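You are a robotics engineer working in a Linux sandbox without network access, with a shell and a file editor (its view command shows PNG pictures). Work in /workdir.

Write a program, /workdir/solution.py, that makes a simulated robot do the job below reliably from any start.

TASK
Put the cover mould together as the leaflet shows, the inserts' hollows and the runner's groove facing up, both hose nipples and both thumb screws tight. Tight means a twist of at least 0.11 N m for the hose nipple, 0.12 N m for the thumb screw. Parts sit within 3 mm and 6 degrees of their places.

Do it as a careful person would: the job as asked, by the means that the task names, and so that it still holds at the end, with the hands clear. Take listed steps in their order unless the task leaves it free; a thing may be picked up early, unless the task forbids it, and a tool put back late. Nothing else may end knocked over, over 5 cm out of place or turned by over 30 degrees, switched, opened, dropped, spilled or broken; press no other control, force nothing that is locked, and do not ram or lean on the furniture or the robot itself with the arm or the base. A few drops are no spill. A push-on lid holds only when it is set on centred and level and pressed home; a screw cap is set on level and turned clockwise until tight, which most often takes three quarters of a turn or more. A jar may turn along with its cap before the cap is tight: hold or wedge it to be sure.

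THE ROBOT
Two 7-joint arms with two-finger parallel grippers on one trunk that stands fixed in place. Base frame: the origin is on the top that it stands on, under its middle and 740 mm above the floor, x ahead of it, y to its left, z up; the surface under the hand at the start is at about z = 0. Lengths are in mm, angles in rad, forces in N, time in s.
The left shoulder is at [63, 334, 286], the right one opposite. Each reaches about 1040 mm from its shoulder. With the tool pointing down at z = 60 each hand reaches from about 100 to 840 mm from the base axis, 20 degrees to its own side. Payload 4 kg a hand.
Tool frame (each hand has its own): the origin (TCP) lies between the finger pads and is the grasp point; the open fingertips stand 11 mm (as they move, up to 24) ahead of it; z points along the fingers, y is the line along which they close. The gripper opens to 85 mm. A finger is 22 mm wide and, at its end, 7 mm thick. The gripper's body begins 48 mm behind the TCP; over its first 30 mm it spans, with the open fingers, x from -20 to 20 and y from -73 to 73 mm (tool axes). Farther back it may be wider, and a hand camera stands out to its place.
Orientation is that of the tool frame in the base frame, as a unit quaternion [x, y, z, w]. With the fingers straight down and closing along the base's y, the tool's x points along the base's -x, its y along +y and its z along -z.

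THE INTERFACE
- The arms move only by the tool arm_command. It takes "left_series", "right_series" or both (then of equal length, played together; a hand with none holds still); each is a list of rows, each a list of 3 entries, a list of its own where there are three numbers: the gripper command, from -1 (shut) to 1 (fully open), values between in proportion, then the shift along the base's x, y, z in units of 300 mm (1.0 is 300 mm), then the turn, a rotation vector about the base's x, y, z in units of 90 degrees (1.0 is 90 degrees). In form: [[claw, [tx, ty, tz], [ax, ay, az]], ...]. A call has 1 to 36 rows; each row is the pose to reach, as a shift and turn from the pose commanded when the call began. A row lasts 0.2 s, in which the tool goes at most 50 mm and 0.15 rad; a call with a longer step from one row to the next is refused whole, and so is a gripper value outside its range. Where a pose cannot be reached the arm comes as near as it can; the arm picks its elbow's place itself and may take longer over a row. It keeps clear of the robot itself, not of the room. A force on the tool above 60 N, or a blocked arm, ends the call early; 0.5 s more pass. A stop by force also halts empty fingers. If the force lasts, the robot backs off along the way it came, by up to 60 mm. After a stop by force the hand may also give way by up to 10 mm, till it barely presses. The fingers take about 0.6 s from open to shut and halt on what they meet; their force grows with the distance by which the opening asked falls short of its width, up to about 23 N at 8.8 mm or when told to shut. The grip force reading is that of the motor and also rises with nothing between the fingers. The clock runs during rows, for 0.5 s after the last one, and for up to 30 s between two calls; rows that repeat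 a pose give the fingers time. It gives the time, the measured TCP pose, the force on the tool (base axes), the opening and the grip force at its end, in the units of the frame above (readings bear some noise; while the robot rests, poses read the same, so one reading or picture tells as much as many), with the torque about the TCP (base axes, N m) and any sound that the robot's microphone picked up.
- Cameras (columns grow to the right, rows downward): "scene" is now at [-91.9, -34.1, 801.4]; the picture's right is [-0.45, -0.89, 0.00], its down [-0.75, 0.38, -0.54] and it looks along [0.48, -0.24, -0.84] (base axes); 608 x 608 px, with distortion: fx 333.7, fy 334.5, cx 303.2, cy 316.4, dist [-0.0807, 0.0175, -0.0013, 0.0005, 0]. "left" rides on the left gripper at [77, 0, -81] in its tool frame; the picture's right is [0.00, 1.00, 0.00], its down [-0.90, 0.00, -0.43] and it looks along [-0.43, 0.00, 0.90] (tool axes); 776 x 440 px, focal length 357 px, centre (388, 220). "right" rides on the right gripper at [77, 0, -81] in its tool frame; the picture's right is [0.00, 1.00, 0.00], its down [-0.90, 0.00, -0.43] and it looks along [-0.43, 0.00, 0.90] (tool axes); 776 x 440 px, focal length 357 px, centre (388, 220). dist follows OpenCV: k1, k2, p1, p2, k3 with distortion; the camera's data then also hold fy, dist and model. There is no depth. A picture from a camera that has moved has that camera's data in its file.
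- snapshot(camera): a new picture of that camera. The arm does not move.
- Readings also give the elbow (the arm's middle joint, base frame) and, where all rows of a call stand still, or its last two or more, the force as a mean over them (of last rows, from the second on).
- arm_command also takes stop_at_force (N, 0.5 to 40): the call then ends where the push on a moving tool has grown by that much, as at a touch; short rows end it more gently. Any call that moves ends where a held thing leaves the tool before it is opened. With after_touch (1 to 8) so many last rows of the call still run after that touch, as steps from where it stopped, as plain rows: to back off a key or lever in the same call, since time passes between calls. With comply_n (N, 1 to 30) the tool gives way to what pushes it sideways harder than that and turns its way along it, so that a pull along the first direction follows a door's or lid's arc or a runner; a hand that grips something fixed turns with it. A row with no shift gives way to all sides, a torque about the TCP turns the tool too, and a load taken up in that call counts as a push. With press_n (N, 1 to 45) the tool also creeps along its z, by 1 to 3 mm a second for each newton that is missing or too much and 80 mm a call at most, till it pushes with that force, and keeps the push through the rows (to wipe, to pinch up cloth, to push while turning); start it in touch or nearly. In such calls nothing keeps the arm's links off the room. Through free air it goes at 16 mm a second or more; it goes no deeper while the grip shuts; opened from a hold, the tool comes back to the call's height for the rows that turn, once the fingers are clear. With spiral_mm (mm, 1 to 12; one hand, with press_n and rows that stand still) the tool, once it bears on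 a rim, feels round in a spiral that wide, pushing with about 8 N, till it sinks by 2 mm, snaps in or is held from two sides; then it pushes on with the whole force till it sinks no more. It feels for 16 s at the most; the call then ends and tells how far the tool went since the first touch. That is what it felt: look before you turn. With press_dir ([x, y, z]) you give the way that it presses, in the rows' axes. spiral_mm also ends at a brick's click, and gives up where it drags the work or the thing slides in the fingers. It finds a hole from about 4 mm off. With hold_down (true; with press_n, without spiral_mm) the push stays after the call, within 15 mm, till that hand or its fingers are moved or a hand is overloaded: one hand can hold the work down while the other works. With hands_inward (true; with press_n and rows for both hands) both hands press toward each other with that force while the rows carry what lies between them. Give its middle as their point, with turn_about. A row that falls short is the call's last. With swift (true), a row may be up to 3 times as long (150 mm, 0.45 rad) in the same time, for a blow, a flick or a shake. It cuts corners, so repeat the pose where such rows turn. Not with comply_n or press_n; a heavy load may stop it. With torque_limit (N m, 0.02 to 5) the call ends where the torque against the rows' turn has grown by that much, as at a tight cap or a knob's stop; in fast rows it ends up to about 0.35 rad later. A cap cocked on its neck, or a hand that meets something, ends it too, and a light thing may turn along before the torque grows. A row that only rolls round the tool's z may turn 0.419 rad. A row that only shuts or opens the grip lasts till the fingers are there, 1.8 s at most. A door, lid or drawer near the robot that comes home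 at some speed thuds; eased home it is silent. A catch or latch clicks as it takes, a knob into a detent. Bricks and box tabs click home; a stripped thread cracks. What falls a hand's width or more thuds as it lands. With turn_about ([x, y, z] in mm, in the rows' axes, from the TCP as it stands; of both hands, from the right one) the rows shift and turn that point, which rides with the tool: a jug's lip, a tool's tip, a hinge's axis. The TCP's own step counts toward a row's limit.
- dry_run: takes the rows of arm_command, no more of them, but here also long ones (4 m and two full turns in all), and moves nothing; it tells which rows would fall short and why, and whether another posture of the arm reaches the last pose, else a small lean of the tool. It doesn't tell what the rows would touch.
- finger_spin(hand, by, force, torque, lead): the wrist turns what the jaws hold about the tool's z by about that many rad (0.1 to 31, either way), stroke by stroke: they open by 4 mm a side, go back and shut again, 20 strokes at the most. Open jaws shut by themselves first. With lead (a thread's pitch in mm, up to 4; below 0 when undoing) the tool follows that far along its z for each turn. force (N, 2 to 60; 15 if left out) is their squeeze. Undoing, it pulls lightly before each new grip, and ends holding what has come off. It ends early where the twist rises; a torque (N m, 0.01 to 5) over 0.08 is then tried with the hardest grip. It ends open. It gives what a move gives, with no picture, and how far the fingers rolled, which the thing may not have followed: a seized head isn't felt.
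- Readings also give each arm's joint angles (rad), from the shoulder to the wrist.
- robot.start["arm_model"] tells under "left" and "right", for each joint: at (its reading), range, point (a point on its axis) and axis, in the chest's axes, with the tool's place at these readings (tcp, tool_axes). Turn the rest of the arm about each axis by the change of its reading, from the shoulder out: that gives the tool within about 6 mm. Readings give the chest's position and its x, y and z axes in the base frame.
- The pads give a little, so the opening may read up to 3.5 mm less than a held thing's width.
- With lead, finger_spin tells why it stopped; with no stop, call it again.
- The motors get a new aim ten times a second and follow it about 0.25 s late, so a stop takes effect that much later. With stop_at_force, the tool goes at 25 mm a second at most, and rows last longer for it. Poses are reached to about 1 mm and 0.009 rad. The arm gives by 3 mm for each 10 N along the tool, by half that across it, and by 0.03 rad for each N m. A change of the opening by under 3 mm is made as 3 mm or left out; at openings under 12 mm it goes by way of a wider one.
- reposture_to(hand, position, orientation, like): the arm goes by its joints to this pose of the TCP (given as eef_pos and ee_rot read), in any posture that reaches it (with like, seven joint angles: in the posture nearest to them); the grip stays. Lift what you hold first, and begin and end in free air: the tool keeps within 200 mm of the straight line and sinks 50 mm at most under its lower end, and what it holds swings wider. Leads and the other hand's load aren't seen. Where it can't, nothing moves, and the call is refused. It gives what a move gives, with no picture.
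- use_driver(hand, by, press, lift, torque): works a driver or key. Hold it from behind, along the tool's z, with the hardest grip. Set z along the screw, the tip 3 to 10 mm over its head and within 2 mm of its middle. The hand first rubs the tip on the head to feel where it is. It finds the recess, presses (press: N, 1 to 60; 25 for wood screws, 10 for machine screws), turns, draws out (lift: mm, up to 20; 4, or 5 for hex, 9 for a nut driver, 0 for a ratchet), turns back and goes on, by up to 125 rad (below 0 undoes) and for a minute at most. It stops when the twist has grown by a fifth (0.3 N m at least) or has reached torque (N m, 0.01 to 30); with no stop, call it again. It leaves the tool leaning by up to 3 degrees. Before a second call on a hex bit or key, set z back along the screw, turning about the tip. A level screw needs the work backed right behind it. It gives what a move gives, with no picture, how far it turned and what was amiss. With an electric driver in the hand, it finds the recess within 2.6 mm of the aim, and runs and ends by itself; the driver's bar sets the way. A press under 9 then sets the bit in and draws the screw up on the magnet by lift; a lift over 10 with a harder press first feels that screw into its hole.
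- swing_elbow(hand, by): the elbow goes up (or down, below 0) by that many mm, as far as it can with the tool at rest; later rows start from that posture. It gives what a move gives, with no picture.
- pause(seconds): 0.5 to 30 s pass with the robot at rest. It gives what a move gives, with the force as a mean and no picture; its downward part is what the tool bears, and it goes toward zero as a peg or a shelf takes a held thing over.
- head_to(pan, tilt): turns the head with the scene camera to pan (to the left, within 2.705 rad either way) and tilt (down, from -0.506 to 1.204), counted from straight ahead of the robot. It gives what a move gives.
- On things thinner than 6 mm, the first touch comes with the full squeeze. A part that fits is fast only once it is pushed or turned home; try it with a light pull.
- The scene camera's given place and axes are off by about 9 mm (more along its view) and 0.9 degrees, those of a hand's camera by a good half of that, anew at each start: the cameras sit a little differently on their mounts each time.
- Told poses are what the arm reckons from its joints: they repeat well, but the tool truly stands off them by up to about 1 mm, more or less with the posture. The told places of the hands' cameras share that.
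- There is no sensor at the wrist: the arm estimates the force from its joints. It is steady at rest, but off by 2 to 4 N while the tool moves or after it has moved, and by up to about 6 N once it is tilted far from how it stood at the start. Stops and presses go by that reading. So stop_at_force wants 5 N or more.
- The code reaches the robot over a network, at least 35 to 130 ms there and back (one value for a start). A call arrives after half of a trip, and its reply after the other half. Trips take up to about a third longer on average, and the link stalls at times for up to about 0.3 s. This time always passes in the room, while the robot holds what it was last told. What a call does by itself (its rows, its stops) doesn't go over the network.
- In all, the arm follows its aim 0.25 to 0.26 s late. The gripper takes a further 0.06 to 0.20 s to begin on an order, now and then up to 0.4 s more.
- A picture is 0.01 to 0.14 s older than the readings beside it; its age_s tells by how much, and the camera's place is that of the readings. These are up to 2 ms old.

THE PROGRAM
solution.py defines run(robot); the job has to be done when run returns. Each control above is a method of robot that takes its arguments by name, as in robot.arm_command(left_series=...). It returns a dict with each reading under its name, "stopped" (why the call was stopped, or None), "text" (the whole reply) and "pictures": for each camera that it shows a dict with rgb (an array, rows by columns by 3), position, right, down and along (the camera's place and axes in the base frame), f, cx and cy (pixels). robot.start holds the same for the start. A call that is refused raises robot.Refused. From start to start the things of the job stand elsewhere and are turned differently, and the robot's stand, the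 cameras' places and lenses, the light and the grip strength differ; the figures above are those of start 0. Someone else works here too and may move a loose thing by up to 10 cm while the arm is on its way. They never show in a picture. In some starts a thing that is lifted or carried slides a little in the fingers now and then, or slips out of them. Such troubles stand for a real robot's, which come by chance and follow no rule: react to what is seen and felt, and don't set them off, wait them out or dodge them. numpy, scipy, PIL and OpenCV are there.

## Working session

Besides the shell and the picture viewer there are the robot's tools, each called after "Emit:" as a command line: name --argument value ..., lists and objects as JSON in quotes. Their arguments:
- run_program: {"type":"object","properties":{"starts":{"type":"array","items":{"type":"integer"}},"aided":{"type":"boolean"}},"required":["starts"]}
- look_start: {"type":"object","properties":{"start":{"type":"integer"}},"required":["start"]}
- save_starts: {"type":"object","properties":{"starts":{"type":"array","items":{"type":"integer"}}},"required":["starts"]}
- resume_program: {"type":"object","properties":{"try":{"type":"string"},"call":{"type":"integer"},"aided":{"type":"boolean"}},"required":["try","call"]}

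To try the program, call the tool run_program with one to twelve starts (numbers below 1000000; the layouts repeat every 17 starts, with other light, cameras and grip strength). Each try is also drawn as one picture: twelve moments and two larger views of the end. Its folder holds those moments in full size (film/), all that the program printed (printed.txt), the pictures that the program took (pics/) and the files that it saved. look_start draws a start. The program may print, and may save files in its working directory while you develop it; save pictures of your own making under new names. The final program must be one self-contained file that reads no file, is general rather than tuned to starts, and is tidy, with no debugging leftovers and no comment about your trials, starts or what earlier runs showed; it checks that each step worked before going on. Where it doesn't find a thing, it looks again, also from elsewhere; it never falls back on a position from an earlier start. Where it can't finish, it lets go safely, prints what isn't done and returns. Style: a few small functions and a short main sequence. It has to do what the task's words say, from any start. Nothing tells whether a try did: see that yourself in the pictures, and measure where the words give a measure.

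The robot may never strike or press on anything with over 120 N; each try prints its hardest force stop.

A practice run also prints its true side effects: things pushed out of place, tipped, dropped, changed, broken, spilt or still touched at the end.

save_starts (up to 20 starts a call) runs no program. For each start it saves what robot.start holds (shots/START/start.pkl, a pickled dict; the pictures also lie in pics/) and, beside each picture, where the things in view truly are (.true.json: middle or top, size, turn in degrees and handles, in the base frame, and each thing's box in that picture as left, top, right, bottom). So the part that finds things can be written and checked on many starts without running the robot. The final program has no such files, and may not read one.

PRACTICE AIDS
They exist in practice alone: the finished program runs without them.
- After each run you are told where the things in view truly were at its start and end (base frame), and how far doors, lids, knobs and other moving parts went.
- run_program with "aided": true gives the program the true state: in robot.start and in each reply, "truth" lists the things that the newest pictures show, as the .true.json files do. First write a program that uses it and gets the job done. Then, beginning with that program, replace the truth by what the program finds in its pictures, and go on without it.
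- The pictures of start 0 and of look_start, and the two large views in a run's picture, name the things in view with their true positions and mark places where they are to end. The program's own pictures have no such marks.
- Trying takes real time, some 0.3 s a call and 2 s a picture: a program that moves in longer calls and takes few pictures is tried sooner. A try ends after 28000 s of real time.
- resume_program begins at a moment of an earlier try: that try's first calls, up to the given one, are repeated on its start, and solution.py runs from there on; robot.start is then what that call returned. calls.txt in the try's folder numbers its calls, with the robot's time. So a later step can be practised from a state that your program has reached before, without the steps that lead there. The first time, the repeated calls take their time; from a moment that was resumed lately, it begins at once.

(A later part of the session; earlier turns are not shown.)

View /workdir/view/scenes0.png

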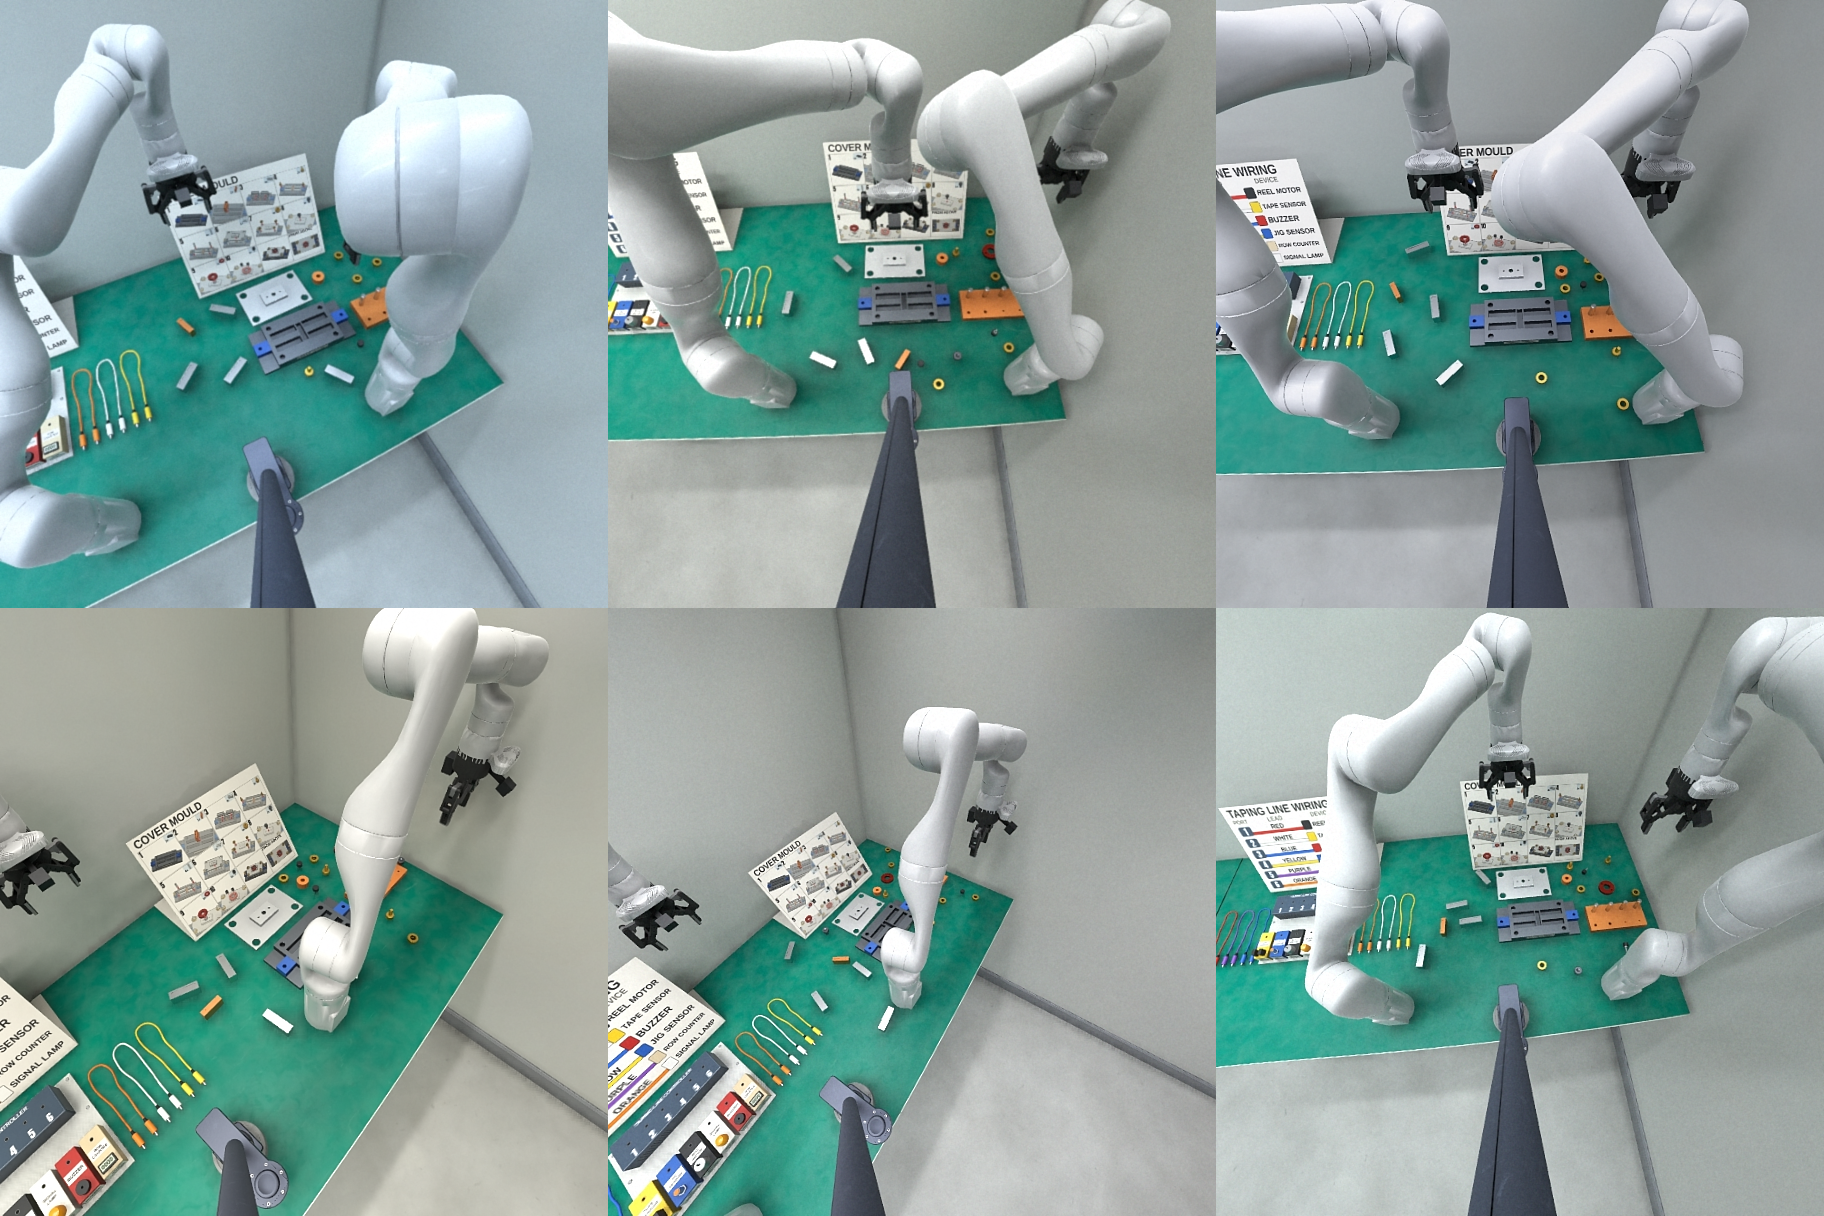

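View /workdir/view/scenes1.png

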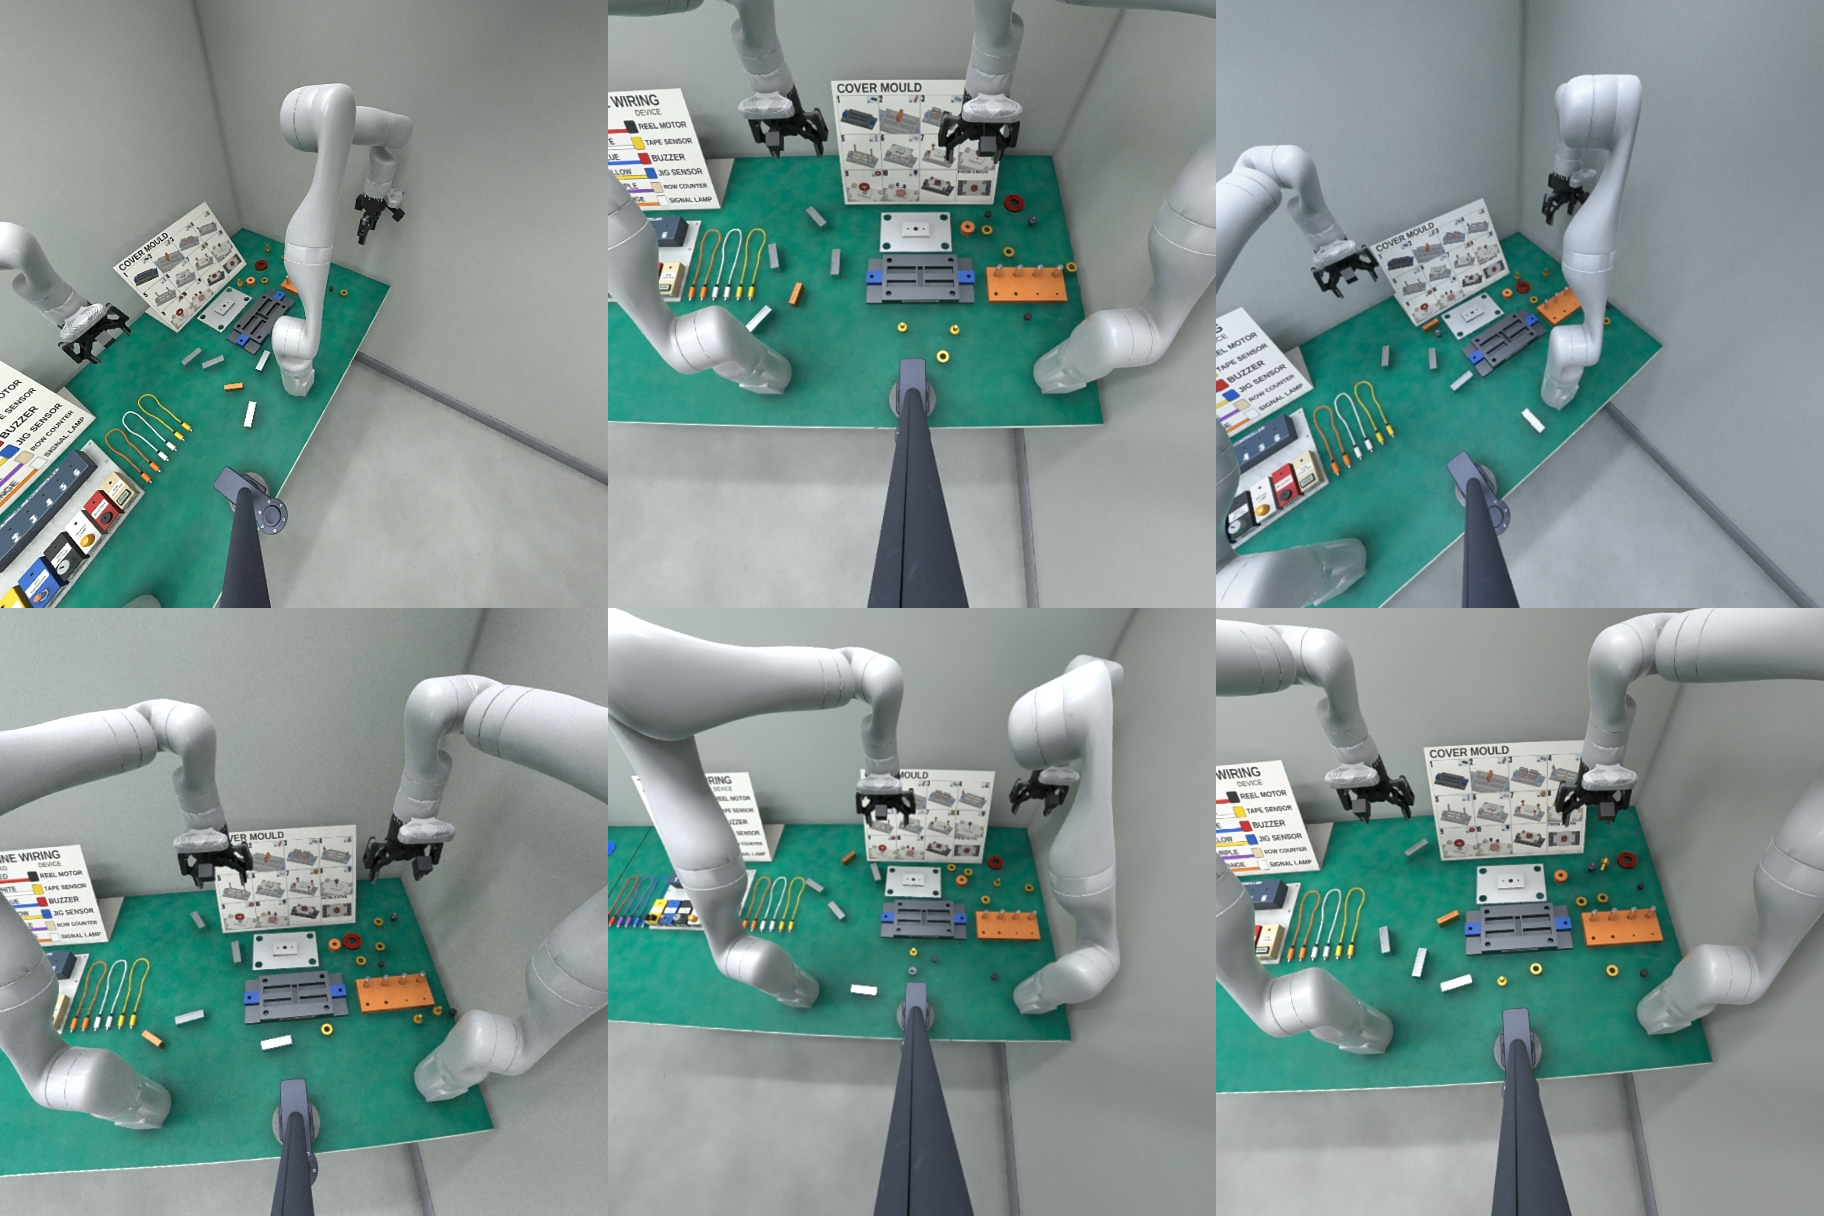

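View /workdir/view/scenes2.png

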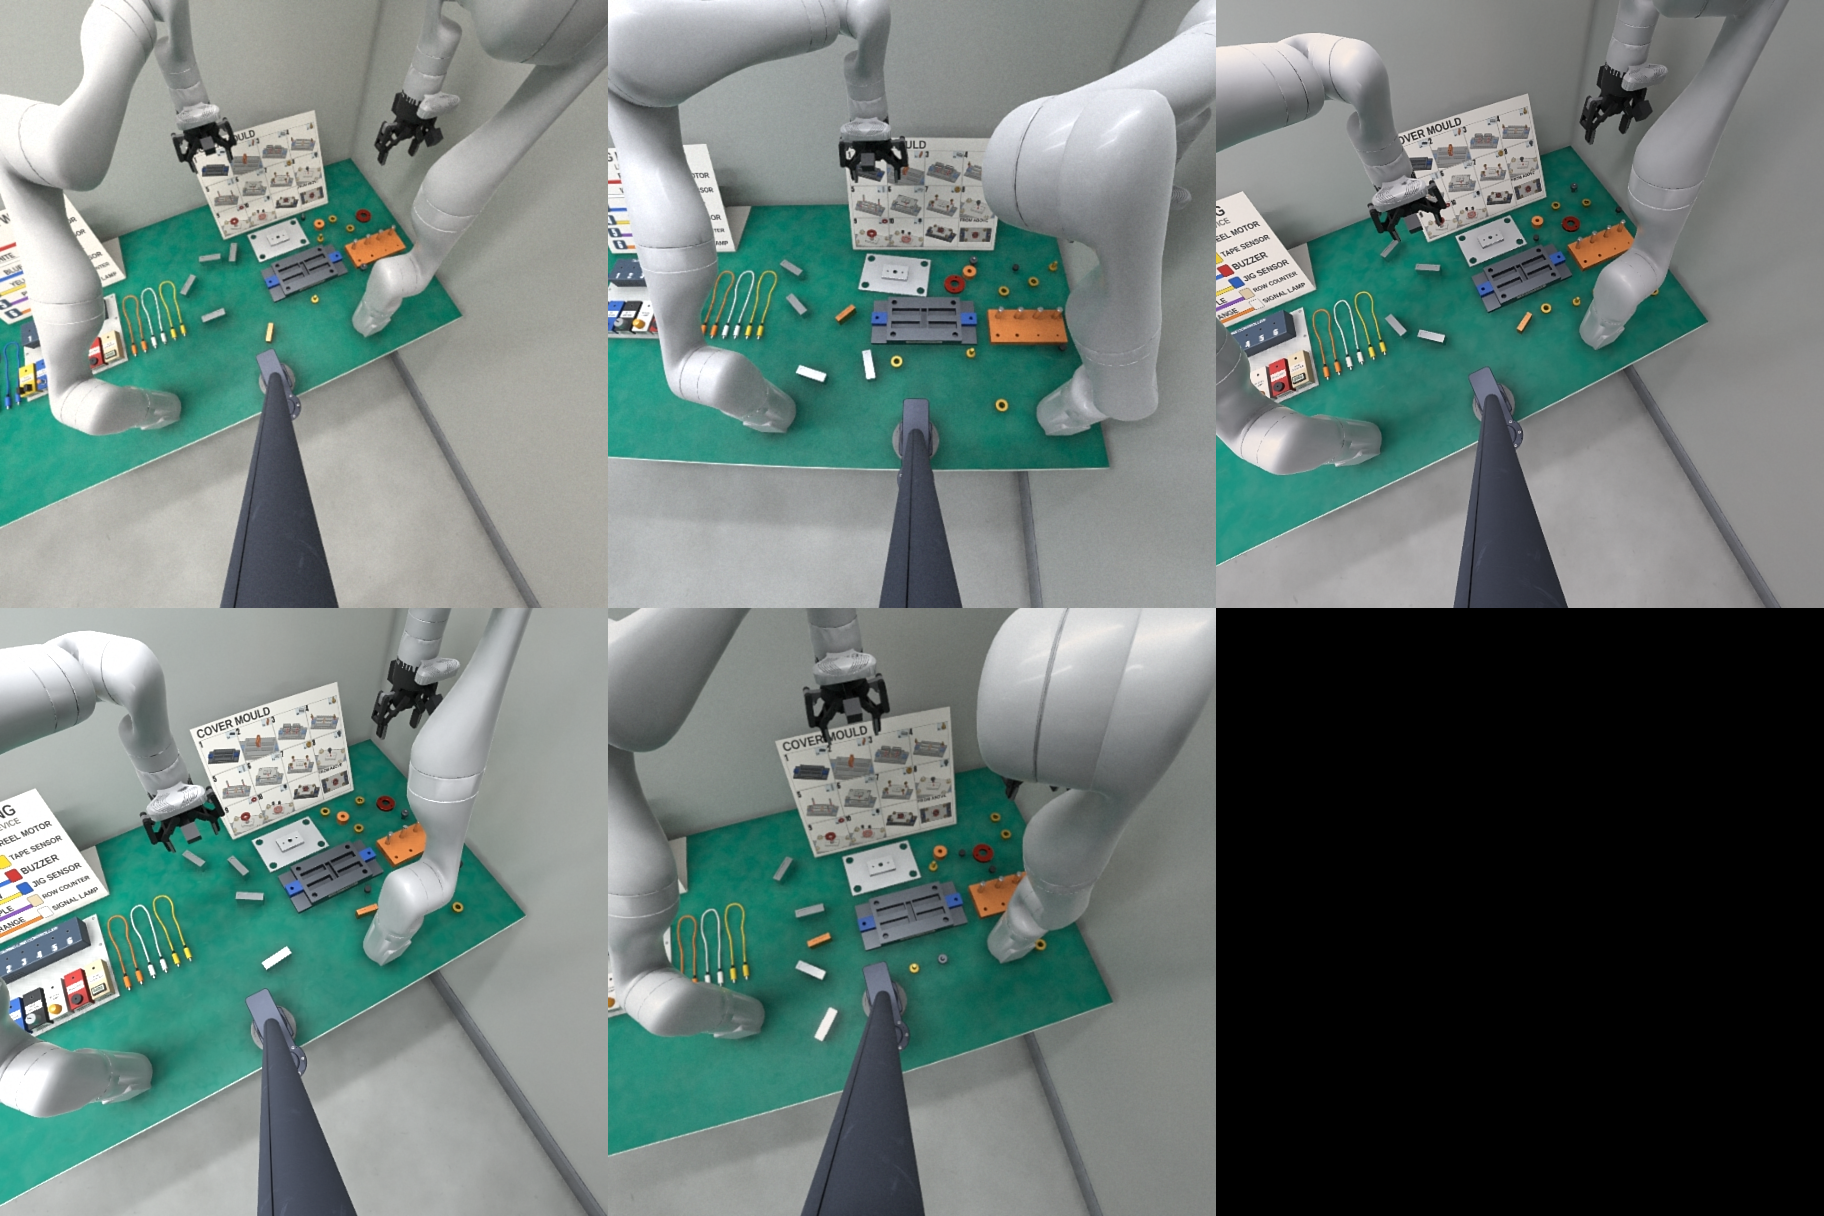

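```bash
cd /workdir && mkdir -p dev && cat > dev/lib0.py <<'EOF'
import numpy as np, cv2, json, pickle
from scipy.spatial.transform import Rotation as Rot
DOWN = Rot.from_quat([0,1,0,0])
def down(yaw=0., pitch=0.):
    return Rot.from_euler('z',yaw)*Rot.from_euler('y',pitch)*DOWN
class Arm:
    def __init__(s, robot, hand):
        s.robot=robot; s.hand=hand; s.g=1.0; s.read(robot.start); s.p=s.mp.copy(); s.R=s.mR
    def read(s,r):
        s.r=r; h=s.hand
        s.mp=np.array(r[h+'_eef_pos']); s.mR=Rot.from_quat(r[h+'_ee_rot'])
        s.F=np.array(r[h+'_wrist_force']); s.T=np.array(r[h+'_torque']); s.w=r[h+'_gripper_width']; s.q=r[h+'_joint angles']
    def sync(s):
        s.p=s.mp.copy(); s.R=s.mR
    def move(s,p=None,R=None,g=None,step=45.,hold=0,**kw):
        p=s.p if p is None else np.array(p,float); R=s.R if R is None else R
        if g is not None: s.g=g
        d=p-s.p; rv=(R*s.R.inv()).as_rotvec()
        n=int(max(1,np.ceil(np.linalg.norm(d)/step),np.ceil(np.linalg.norm(rv)/0.14)))
        rows=[[s.g,list(d*i/n/300),list(rv*i/n/(np.pi/2))] for i in range(1,n+1)]
        rows+=[rows[-1]]*hold
        r=s.robot.arm_command(**{s.hand+'_series':rows},**kw)
        s.read(r); s.p=p; s.R=R
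        if r['stopped']: print('STOP',r['stopped']); s.sync()
        return r
    def look(s,target,dist,yaw,pitch):
        R=down(yaw,pitch)
        along=R.apply([-0.43,0,0.903]); c=np.array(target)-along*dist
        return s.move(c-R.apply([77,0,-81]),R,hold=2)
EOF
cat dev/lib0.py > solution.py; cat >> solution.py <<'EOF'
def run(robot):
    L=Arm(robot,'left'); R=Arm(robot,'right')
    print(robot.start.keys()); print(robot.start['truth'])
    r=L.move([350,450,330]); print(r['text']); print(r.keys(), r['pictures'].keys())
    R.move([380,-100,300])
    for z,x in ((230,620),(140,590),(60,560)):
        for y in (-110,0,110):
            r=R.look([x,y,z],210,0,-0.55 if z>100 else -0.45)
            print(R.mp,R.p,R.q)
            r=robot.snapshot(camera='right')
    print(r['text']); print(r.keys()); print(r['truth'])
    R.move([300,0,200],down())
    r=robot.snapshot(camera='right'); print(r['truth'])
    print(dir(robot))
EOF
```

```text
(no output)
```

Emit:
run_program --starts '[7]' --aided true

```text
start 7: the program ran to its end; ended at 21 s after 22 calls; force stops 0; side effects: none; picture: runs/002_start7/film.png
truly, at the start (base frame, mm): runner bar middle [256.0, 289.0, 15.0], turned 76.0 degrees; cavity insert middle [484.0, 261.0, 15.0], turned -140.0 degrees; cavity insert middle [362.0, 361.0, 15.0], turned -165.0 degrees; cavity insert middle [343.0, 196.0, 15.0], turned -179.0 degrees; cavity insert middle [189.0, 373.0, 15.0], turned 142.0 degrees; guide pillar middle [310.0, -213.0, 34.0], turned -90.0 degrees; guide pillar middle [310.0, -263.0, 34.0], turned -90.0 degrees; guide pillar middle [310.0, -313.0, 34.0], turned -90.0 degrees; guide pillar middle [310.0, -363.0, 34.0], turned -90.0 degrees; top plate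 middle [448.0, -10.0, 10.0], turned -90.0 degrees; guide bush middle [379.0, -253.0, 9.0], turned 60.0 degrees; guide bush middle [335.0, -416.0, 9.0], turned -91.0 degrees; guide bush middle [100.0, -71.0, 9.0], turned -119.0 degrees; guide bush middle [447.0, -202.0, 9.0], turned -18.0 degrees; sprue bush middle [475.0, -328.0, 15.0], turned 107.0 degrees; locating ring middle [546.0, -291.0, 5.0], turned 21.0 degrees
truly, at the end (base frame, mm): runner bar middle [256.0, 289.0, 15.0], turned 76.0 degrees; cavity insert middle [484.0, 261.0, 15.0], turned -140.0 degrees; cavity insert middle [362.0, 361.0, 15.0], turned -165.0 degrees; cavity insert middle [343.0, 196.0, 15.0], turned -179.0 degrees; cavity insert middle [189.0, 373.0, 15.0], turned 142.0 degrees; guide pillar middle [310.0, -213.0, 34.0], turned -90.0 degrees; guide pillar middle [310.0, -263.0, 34.0], turned -90.0 degrees; guide pillar middle [310.0, -313.0, 34.0], turned -90.0 degrees; guide pillar middle [310.0, -363.0, 34.0], turned -90.0 degrees; top plate middle [448.0, -10.0, 10.0], turned -90.0 degrees; guide bush middle [379.0, -253.0, 9.0], turned 60.0 degrees; guide bush middle [335.0, -416.0, 9.0], turned -91.0 degrees; guide bush middle [100.0, -71.0, 9.0], turned -119.0 degrees; guide bush middle [447.0, -202.0, 9.0], turned -18.0 degrees; sprue bush middle [475.0, -328.0, 15.0], turned 107.0 degrees; locating ring middle [546.0, -291.0, 5.0], turned 21.0 degrees
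centre': [484.0, 261.0, 15.0], 'size': [72.0, 20.0, 30.0], 'yaw': -140.0, 'tilt': 0, 'foot_top_z': [0.0, 30.0]}, {'name': 'cavity insert', 'centre': [362.0, 361.0, 15.0], 'size': [72.0, 20.0, 30.0], 'yaw': -165.0, 'tilt': 0, 'foot_top_z': [0.0, 30.0]}, {'name': 'cavity insert', 'centre': [343.0, 196.0, 15.0], 'size': [72.0, 20.0, 30.0], 'yaw': -179.0, 'tilt': 0, 'foot_top_z': [0.0, 30.0]}, {'name': 'cavity insert', 'centre': [189.0, 373.0, 15.0], 'size': [72.0, 20.0, 30.0], 'yaw': 142.0, 'tilt': 0, 'foot_top_z': [0.0, 30.0]}, {'name': 'guide pillar', 'centre': [310.0, -213.0, 34.0], 'size': [14.0, 14.0, 60.0], 'yaw': -90.0, 'tilt': 0, 'foot_top_z': [4.0, 64.0]}, {'name': 'guide pillar', 'centre': [310.0, -263.0, 34.0], 'size': [14.0, 14.0, 60.0], 'yaw': -90.0, 'tilt': 0, 'foot_top_z': [4.0, 64.0]}, {'name': 'guide pillar', 'centre': [310.0, -313.0, 34.0], 'size': [14.0, 14.0, 60.0], 'yaw': -90.0, 'tilt': 0, 'foot_top_z': [4.0, 64.0]}, {'name': 'guide pillar', 'centre': [310.0, -363.0, 34.0], 'size': [14.0, 14.0, 60.0], 'yaw': -90.0, 'tilt': 0, 'foot_top_z': [4.0, 64.0]}, {'name': 'top plate', 'centre': [448.0, -10.0, 10.0], 'size': [190.0, 125.0, 20.0], 'yaw': -90.0, 'tilt': 0, 'foot_top_z': [0.0, 20.0]}, {'name': 'guide bush', 'centre': [379.0, -253.0, 9.0], 'size': [28.0, 28.0, 18.0], 'yaw': 60.0, 'tilt': 0, 'foot_top_z': [0.0, 18.0]}, {'name': 'guide bush', 'centre': [335.0, -416.0, 9.0], 'size': [28.0, 28.0, 18.0], 'yaw': -91.0, 'tilt': 0, 'foot_top_z': [0.0, 18.0]}, {'name': 'guide bush', 'centre': [100.0, -71.0, 9.0], 'size': [28.0, 28.0, 18.0], 'yaw': -119.0, 'tilt': 0, 'foot_top_z': [0.0, 18.0]}, {'name': 'guide bush', 'centre': [447.0, -202.0, 9.0], 'size': [28.0, 28.0, 18.0], 'yaw': -18.0, 'tilt': 0, 'foot_top_z': [0.0, 18.0]}, {'name': 'sprue bush', 'centre':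 [475.0, -328.0, 15.0], 'size': [24.0, 24.0, 30.0], 'yaw': 107.0, 'tilt': 0, 'foot_top_z': [0.0, 30.0]}, {'name': 'locating ring', 'centre': [546.0, -291.0, 5.0], 'size': [57.0, 57.0, 10.0], 'yaw': 21.0, 'tilt': 0, 'foot_top_z': [0.0, 10.0]}]
['Refused', '__class__', '__delattr__', '__dict__', '__dir__', '__doc__', '__eq__', '__firstlineno__', '__format__', '__ge__', '__getattr__', '__getattribute__', '__getstate__', '__gt__', '__hash__', '__init__', '__init_subclass__', '__le__', '__lt__', '__module__', '__ne__', '__new__', '__reduce__', '__reduce_ex__', '__repr__', '__setattr__', '__sizeof__', '__static_attributes__', '__str__', '__subclasshook__', '__weakref__', '_answer', '_n', 'start']
```

```bash
cd /workdir && ls runs/002_start7 runs/002_start7/pics; cut -c1-600 runs/002_start7/printed.txt; cat runs/002_start7/calls.txt | cut -c1-200
```

```text
runs/002_start7:
calls.txt
film
film.png
pics
printed.txt
solution.py

runs/002_start7/pics:
000_left.json
000_left.png
000_right.json
000_right.png
000_scene.json
000_scene.png
004_right.json
004_right.png
007_right.json
007_right.png
009_right.json
009_right.png
011_right.json
011_right.png
014_right.json
014_right.png
016_right.json
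016_right.png
018_right.json
018_right.png
021_right.json
021_right.png
023_right.json
023_right.png
025_right.json
025_right.png
dict_keys(['stopped', 'text', 't', 'left_eef_pos', 'left_ee_rot', 'left_wrist_force', 'left_torque', 'left_gripper_width', 'left_gripper_force', 'left_joint angles', 'left_elbow', 'right_eef_pos', 'right_ee_rot', 'right_wrist_force', 'right_torque', 'right_gripper_width', 'right_gripper_force', 'right_joint angles', 'right_elbow', 'chest position', 'chest axes', 'head pan, tilt', 'truth', 'pictures', 'arm_model'])
[{'name': 'runner bar', 'centre': [256.0, 289.0, 15.0], 'size': [14.0, 56.0, 30.0], 'yaw': 76.0, 'tilt': 0, 'foot_top_z': [0.0, 30.0]}, {'name': 'cavity insert', 'centre': [484.0, 261.0, 15.0], 'size': [72.0, 20.0, 30.0], 'yaw': -140.0, 'tilt': 0, 'foot_top_z': [0.0, 30.0]}, {'name': 'cavity insert', 'centre': [362.0, 361.0, 15.0], 'size': [72.0, 20.0, 30.0], 'yaw': -165.0, 'tilt': 0, 'foot_top_z': [0.0, 30.0]}, {'name': 'cavity insert', 'centre': [343.0, 196.0, 15.0], 'size': [72.0, 20.0, 30.0], 'yaw': -179.0, 'tilt': 0, 'foot_top_z': [0.0, 30.0]}, {'name': 'cavity insert', 'centre': [189.0, 
t: 2.2
left_eef_pos: [349.5, 450.2, 331.0]
left_ee_rot: [0.001, 1.0, -0.002, 0.002]
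left_wrist_force: [-1.1, 2.1, -2.3]
left_torque: [-0.1, -0.19, -0.07]
left_gripper_width: 85.2
left_gripper_force: 0.0
left_joint angles: [-1.635, 0.389, -1.658, 1.742, 0.387, 1.442, 3.063]
left_elbow: [38.0, 482.9, 678.0]
right_eef_pos: [443.3, -122.8, 274.1]
right_ee_rot: [0.0, 1.0, 0.0, 0.0]
right_wrist_force: [-0.3, 0.5, -0.7]
right_torque: [-0.07, 0.0, -0.07]
right_gripper_width: 85.2
right_gripper_force: 0.1
right_joint angles: [0.059, 0.403, -0.63, 1.545, 0.244, 1.274, 2.417]
right_elbow: [222.0, -327.0, 674.1]
left joints allow a turn about the tool's z of: [0.698, -6.283]
chest position: [-0.0, -0.2, 285.9]
chest axes: [[1.0, 0.0001, 0.0], [-0.0001, 1.0, 0.0], [0.0, 0.0, 1.0]]
head pan, tilt: [0.002, 1.201]
dict_keys(['stopped', 'text', 't', 'left_eef_pos', 'left_ee_rot', 'left_wrist_force', 'left_torque', 'left_gripper_width', 'left_gripper_force', 'left_joint angles', 'left_elbow', 'right_eef_pos', 'right_ee_rot', 'right_wrist_force', 'right_torque', 'right_gripper_width', 'right_gripper_force', 'right_joint angles', 'right_elbow', "left joints allow a turn about the tool's z of", 'chest position', 'chest axes', 'head pan, tilt', 'truth', 'pictures']) dict_keys([])
[ 551.9 -109.7  316.2] [ 551.88191018 -110.          315.65799869] [0.175, 0.298, -0.538, 1.672, 0.648, 0.86, 2.142]
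[5.510e+02 1.000e-01 3.159e+02] [551.88191018   0.         315.65799869] [0.452, 0.457, -0.517, 1.454, 0.766, 1.033, 1.932]
[551.2 109.7 315.2] [551.88191018 110.         315.65799869] [0.688, 0.656, -0.487, 1.122, 0.824, 1.222, 1.88]
[ 521.1 -110.1  225.9] [ 521.88191018 -110.          225.65799869] [0.29, 0.344, -0.442, 1.932, 0.895, 0.634, 1.789]
[ 5.219e+02 -1.000e-01  2.259e+02] [521.88191018   0.         225.65799869] [0.524, 0.501, -0.452, 1.691, 0.915, 0.84, 1.665]
[521.9 110.3 226. ] [521.88191018 110.         225.65799869] [0.719, 0.682, -0.45, 1.367, 0.909, 1.033, 1.653]
[ 500.1 -109.7  152.5] [ 500.77374757 -110.          152.03052712] [0.311, 0.461, -0.417, 2.002, 0.977, 0.55, 1.672]
[500.2  -0.  152.3] [500.77374757   0.         152.03052712] [0.525, 0.597, -0.443, 1.759, 0.937, 0.745, 1.592]
[500.6 110.1 152. ] [500.77374757 110.         152.03052712] [0.705, 0.763, -0.456, 1.436, 0.897, 0.941, 1.6]
taken
dict_keys(['stopped', 'text', 'taken', 'truth', 'pictures'])
[{'name': 'runner bar', 'centre': [256.0, 289.0, 15.0], 'size': [14.0, 56.0, 30.0], 'yaw': 76.0, 'tilt': 0, 'foot_top_z': [0.0, 30.0]}, {'name': 'cavity insert', 'centre': [484.0, 261.0, 15.0], 'size': [72.0, 20.0, 30.0], 'yaw': -140.0, 'tilt': 0, 'foot_top_z': [0.0, 30.0]}, {'name': 'cavity insert', 'centre': [362.0, 361.0, 15.0], 'size': [72.0, 20.0, 30.0], 'yaw': -165.0, 'tilt': 0, 'foot_top_z': [0.0, 30.0]}, {'name': 'cavity insert', 'centre': [343.0, 196.0, 15.0], 'size': [72.0, 20.0, 30.0], 'yaw': -179.0, 'tilt': 0, 'foot_top_z': [0.0, 30.0]}, {'name': 'cavity insert', 'centre': [189.0, 
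[{'name': 'runner bar', 'centre': [256.0, 289.0, 15.0], 'size': [14.0, 56.0, 30.0], 'yaw': 76.0, 'tilt': 0, 'foot_top_z': [0.0, 30.0]}, {'name': 'cavity insert', 'centre': [484.0, 261.0, 15.0], 'size': [72.0, 20.0, 30.0], 'yaw': -140.0, 'tilt': 0, 'foot_top_z': [0.0, 30.0]}, {'name': 'cavity insert', 'centre': [362.0, 361.0, 15.0], 'size': [72.0, 20.0, 30.0], 'yaw': -165.0, 'tilt': 0, 'foot_top_z': [0.0, 30.0]}, {'name': 'cavity insert', 'centre': [343.0, 196.0, 15.0], 'size': [72.0, 20.0, 30.0], 'yaw': -179.0, 'tilt': 0, 'foot_top_z': [0.0, 30.0]}, {'name': 'cavity insert', 'centre': [189.0, 
['Refused', '__class__', '__delattr__', '__dict__', '__dir__', '__doc__', '__eq__', '__firstlineno__', '__format__', '__ge__', '__getattr__', '__getattribute__', '__getstate__', '__gt__', '__hash__', '__init__', '__init_subclass__', '__le__', '__lt__', '__module__', '__ne__', '__new__', '__reduce__', '__reduce_ex__', '__repr__', '__setattr__', '__sizeof__', '__static_attributes__', '__str__', '__subclasshook__', '__weakref__', '_answer', '_n', 'start']
1 2.2 s arm_command
2 3.2 s arm_command
3 5.0 s arm_command
4 5.0 s snapshot
5 6.6 s arm_command
6 6.6 s snapshot
7 8.2 s arm_command
8 8.2 s snapshot
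9 10.4 s arm_command
10 10.4 s snapshot
11 12.0 s arm_command
12 12.0 s snapshot
13 13.6 s arm_command
14 13.6 s snapshot
15 15.8 s arm_command
16 15.8 s snapshot
17 17.4 s arm_command
18 17.5 s snapshot
19 19.0 s arm_command
20 19.1 s snapshot
21 20.8 s arm_command
22 20.9 s snapshot
```

```bash
cd /workdir && cat > dev/mont.py <<'EOF'
import sys
from PIL import Image, ImageDraw
def mont(files,out,cols=2,rot=0,crop=None,scale=1):
    ims=[]
    for f in files:
        im=Image.open(f).convert('RGB')
        if crop: im=im.crop(crop)
        if rot: im=im.rotate(rot,expand=True)
        if scale!=1: im=im.resize((int(im.width*scale),int(im.height*scale)),Image.LANCZOS)
        ImageDraw.Draw(im).text((3,3),f.split('/')[-1][:-4],fill=(255,0,255))
        ims.append(im)
    w=max(i.width for i in ims);h=max(i.height for i in ims)
    W=Image.new('RGB',(w*cols,h*((len(ims)+cols-1)//cols)))
    for i,im in enumerate(ims): W.paste(im,(w*(i%cols),h*(i//cols)))
    W.save(out)
if __name__=='__main__':
    import argparse
    a=argparse.ArgumentParser(); a.add_argument('files',nargs='+'); a.add_argument('-o',default='view/m.png'); a.add_argument('-c',type=int,default=2); a.add_argument('-r',type=int,default=0); a.add_argument('--crop',default=None); a.add_argument('-s',type=float,default=1)
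    a=a.parse_args(); mont(a.files,a.o,a.c,a.r,tuple(map(int,a.crop.split(','))) if a.crop else None,a.s)
EOF
P=runs/002_start7/pics; python3 dev/mont.py $P/009_right.png $P/004_right.png $P/016_right.png $P/011_right.png $P/023_right.png $P/018_right.png -r 180
```

```text
(no output)
```

View /workdir/view/m.png

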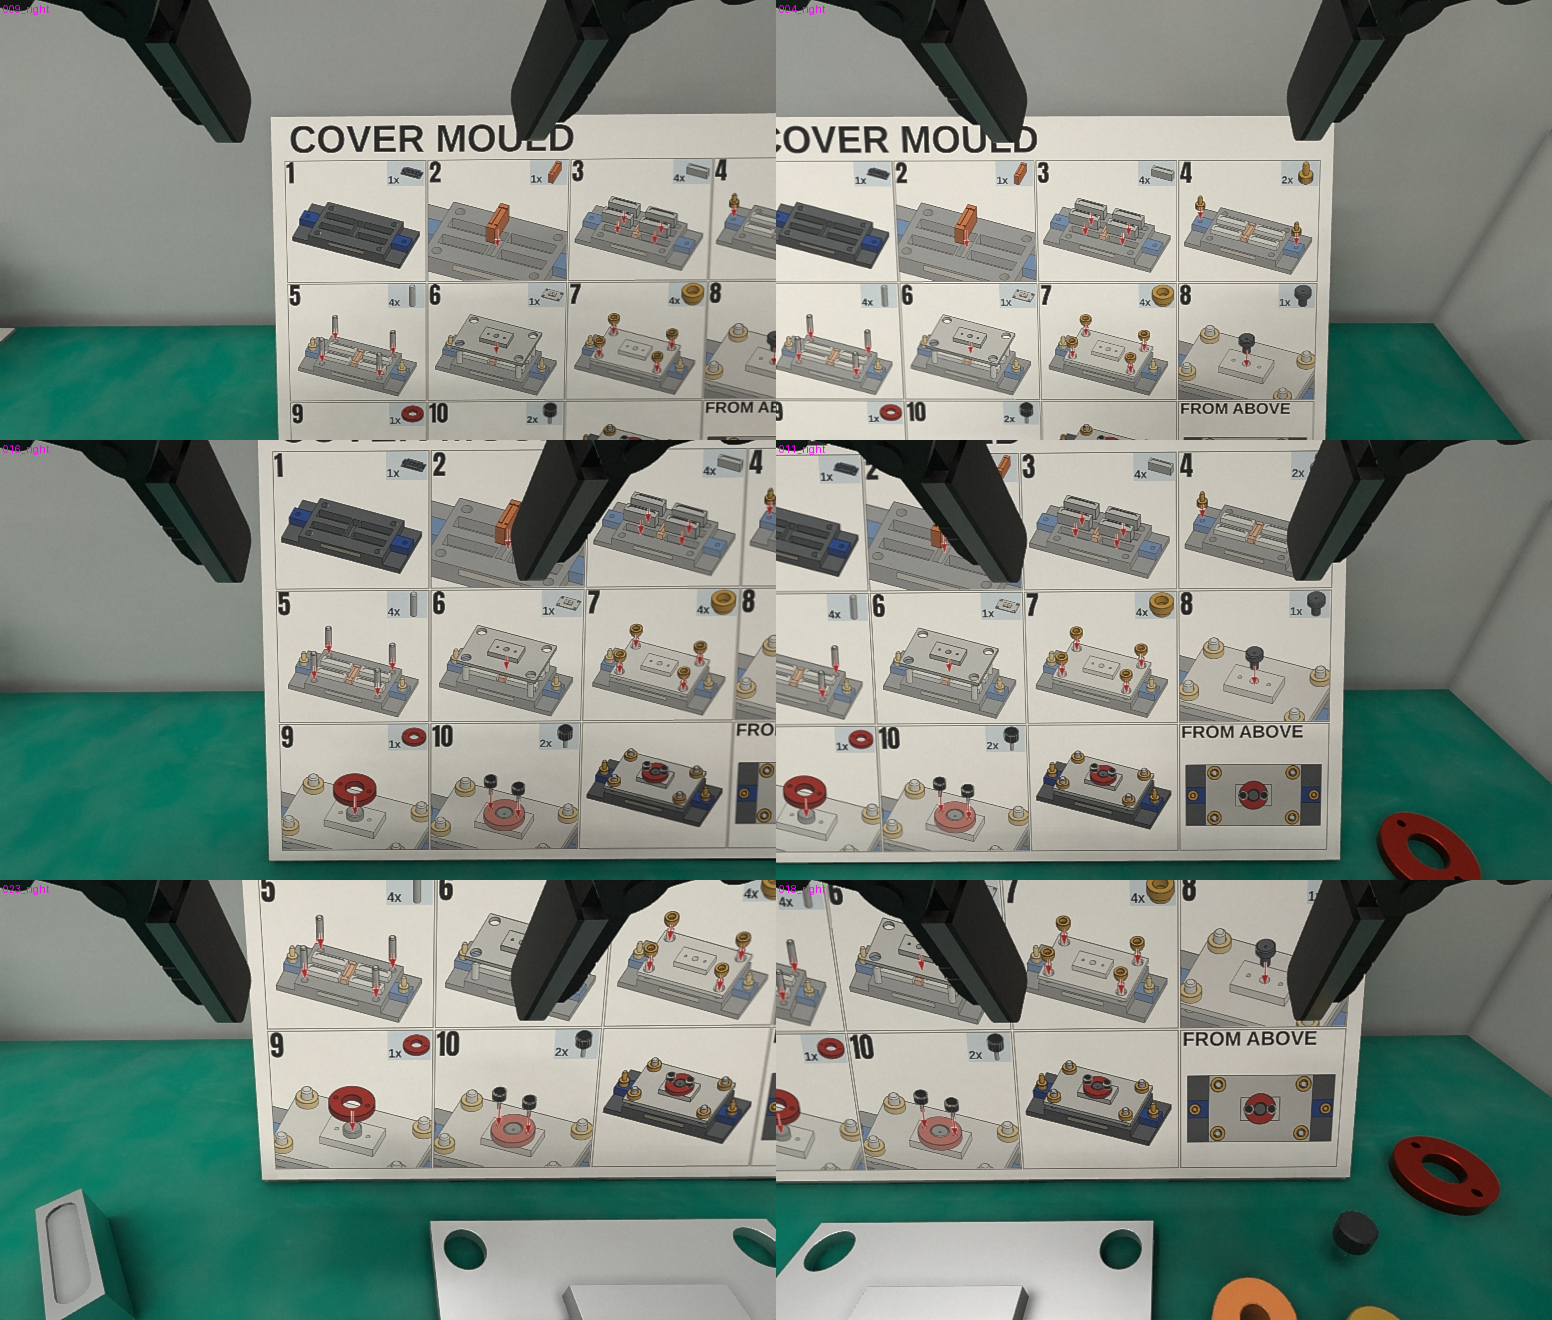

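```bash
cd /workdir && cat >> dev/lib0.py <<'EOF'
SH=[]
def snap(A,tag):
    r=A.robot.snapshot(camera=A.hand); p=dict(r['pictures'][A.hand]); p.update(tag=tag,tp=A.mp.copy(),tq=A.mR.as_quat(),q=A.q,w=A.w,hand=A.hand,cp=A.p.copy(),cq=A.R.as_quat())
    SH.append(p); print(len(SH)-1,tag,A.mp,np.round(A.mp-A.p,1),np.round((A.mR*A.R.inv()).as_rotvec(),4),A.q,A.F)
    return p
def dump(): pickle.dump(SH,open('shots.pkl','wb'))
EOF
cat dev/lib0.py > solution.py; cat >> solution.py <<'EOF'
def run(robot):
    L=Arm(robot,'left'); R=Arm(robot,'right')
    L.move([350,450,330])
    R.move([380,-100,300])
    B=[300,10,30]
    for yaw in (0,0.8,1.6,2.4,3.14):
        R.look(B,260,yaw,0); snap(R,'base')
        R.look(B,230,yaw,0.44); snap(R,'base')
    R.look(B,260,1.6,0)
    for dy in (-80,0,80):
        R.look([300,10+dy,30],165,0,0.44); snap(R,'baseclose')
        R.look([280,10+dy,30],180,0,-0.5); snap(R,'baselow')
    for name,t in (('plate',[448,-10,15]),('ring',[546,-291,10]),('sprue',[475,-328,30]),('bush',[379,-253,18]),('pillar',[310,-240,64]),('nipple',[190,-110,40]),('screw',[490,-215,30])):
        R.move([t[0],t[1],170],down())
        R.look(t,150 if name!='plate' else 200,0,0.44); snap(R,name)
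        R.look(t,170,0,-0.55); snap(R,name)
        R.move([t[0],t[1],170],down())
        R.look(t,170,1.57,-0.55 if name!='ring' else 0); snap(R,name)
        R.move([t[0],t[1],170],down())
    dump()
EOF
```

```text
(no output)
```

Emit:
run_program --starts '[7]' --aided true

```text
start 7: the program ran to its end; ended at 133 s after 98 calls; force stops 0; side effects: none; picture: runs/003_start7/film.png
truly, at the start (base frame, mm): runner bar middle [256.0, 289.0, 15.0], turned 76.0 degrees; cavity insert middle [484.0, 261.0, 15.0], turned -140.0 degrees; cavity insert middle [362.0, 361.0, 15.0], turned -165.0 degrees; cavity insert middle [343.0, 196.0, 15.0], turned -179.0 degrees; cavity insert middle [189.0, 373.0, 15.0], turned 142.0 degrees; guide pillar middle [310.0, -213.0, 34.0], turned -90.0 degrees; guide pillar middle [310.0, -263.0, 34.0], turned -90.0 degrees; guide pillar middle [310.0, -313.0, 34.0], turned -90.0 degrees; guide pillar middle [310.0, -363.0, 34.0], turned -90.0 degrees; top plate middle [448.0, -10.0, 10.0], turned -90.0 degrees; guide bush middle [379.0, -253.0, 9.0], turned 60.0 degrees; guide bush middle [335.0, -416.0, 9.0], turned -91.0 degrees; guide bush middle [100.0, -71.0, 9.0], turned -119.0 degrees; guide bush middle [447.0, -202.0, 9.0], turned -18.0 degrees; sprue bush middle [475.0, -328.0, 15.0], turned 107.0 degrees; locating ring middle [546.0, -291.0, 5.0], turned 21.0 degrees
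truly, at the end (base frame, mm): runner bar middle [256.0, 289.0, 15.0], turned 76.0 degrees; cavity insert middle [484.0, 261.0, 15.0], turned -140.0 degrees; cavity insert middle [362.0, 361.0, 15.0], turned -165.0 degrees; cavity insert middle [343.0, 196.0, 15.0], turned -179.0 degrees; cavity insert middle [189.0, 373.0, 15.0], turned 142.0 degrees; guide pillar middle [310.0, -213.0, 34.0], turned -90.0 degrees; guide pillar middle [310.0, -263.0, 34.0], turned -90.0 degrees; guide pillar middle [310.0, -313.0, 34.0], turned -90.0 degrees; guide pillar middle [310.0, -363.0, 34.0], turned -90.0 degrees; top plate middle [448.0, -10.0, 10.0], turned -90.0 degrees; guide bush middle [379.0, -253.0, 9.0], turned 60.0 degrees; guide bush middle [335.0, -416.0, 9.0], turned -91.0 degrees; guide bush middle [100.0, -71.0, 9.0], turned -119.0 degrees; guide bush middle [447.0, -202.0, 9.0], turned -18.0 degrees; sprue bush middle [475.0, -328.0, 15.0], turned 107.0 degrees; locating ring middle [546.0, -291.0, 5.0], turned 21.0 degrees
9  106.4] [15.7  4.1 24.5] [-0.0011  0.2306  0.0039] [0.422, 0.25, 0.058, 2.522, 0.949, 0.12, 1.847] [-0.6  0.4 -0.1]
STOP stopped in row 4 (right hand): the arm was blocked (upper arm on something outside); the commanded pose is now the measured one
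STOP stopped in row 2 (right hand): the arm was blocked (upper arm on something outside); the commanded pose is now the measured one
27 bush [ 374.8 -224.8  147.9] [0. 0. 0.] [0. 0. 0.] [-0.218, 0.319, -0.67, 2.166, 0.344, 0.672, 2.538] [ 0.1 -1.1 -1. ]
STOP stopped in row 1 (right hand): the arm was blocked (upper arm on something outside); the commanded pose is now the measured one
STOP stopped in row 3 (right hand): the arm was blocked (upper arm on something outside); the commanded pose is now the measured one
28 pillar [ 318.  -226.6  158.4] [0. 0. 0.] [0. 0. 0.] [-0.253, 0.293, -0.726, 2.164, 0.209, 0.843, 2.539] [ 0.2 -2.  -1.5]
29 pillar [ 294.4 -234.   141.2] [19.   6.  13.3] [-0.0058  0.2852 -0.0016] [-0.094, 0.066, -0.675, 2.529, 0.524, 0.384, 2.094] [-0.5  0.7  0. ]
STOP stopped in row 4 (right hand): the arm was blocked (upper arm on something outside); the commanded pose is now the measured one
STOP stopped in row 3 (right hand): the arm was blocked (upper arm on something outside); the commanded pose is now the measured one
30 pillar [ 316.8 -209.6  169.4] [0. 0. 0.] [0. 0. 0.] [-0.291, 0.267, -0.812, 2.159, 0.195, 0.841, 2.62] [0.2 0.3 0.1]
31 nipple [ 224.6 -109.7   84.1] [0.1 0.3 0.2] [ 0.0028 -0.0024  0.0035] [0.072, 0.737, -0.822, 2.082, 0.265, 0.846, 2.107] [-0.6  0.6 -1.3]
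32 nipple [ 155.6 -109.7  103.6] [ 0.2  0.3 -0.3] [ 0.0025  0.0014 -0.0014] [1.67, 0.408, -0.237, 2.522, 1.044, 0.726, 0.272] [-1.9  1.7 -2.1]
33 nipple [ 190.4 -122.9  145.3] [ 0.4 21.7 41.4] [-0.2658  0.2641 -0.9458] [0.358, 0.012, -0.614, 2.534, -0.044, 0.368, 2.794] [-2.1  0.2  0. ]
STOP stopped in row 4 (right hand): the arm was blocked (forearm on something outside); the commanded pose is now the measured one
34 screw [ 513.8 -191.3  139.7] [0. 0. 0.] [0. 0. 0.] [0.4, 1.124, 0.433, 0.796, -0.34, 1.991, 2.133] [ 0.5 -0.8 -3.5]
35 screw [ 455.3 -215.1   92.6] [-0.1 -0.1 -1.3] [0.0014 0.0014 0.0025] [0.881, 0.504, 0.576, 2.461, 0.182, -0.265, 2.522] [-0.2  3.9 -0.9]
STOP stopped in row 4 (right hand): the arm was blocked (upper arm on something outside); the commanded pose is now the measured one
36 screw [ 488.5 -202.8  156.5] [0. 0. 0.] [0. 0. 0.] [-0.131, 0.49, -0.513, 1.833, 0.237, 0.778, 3.025] [-0.1 -0.4 -1.1]
```

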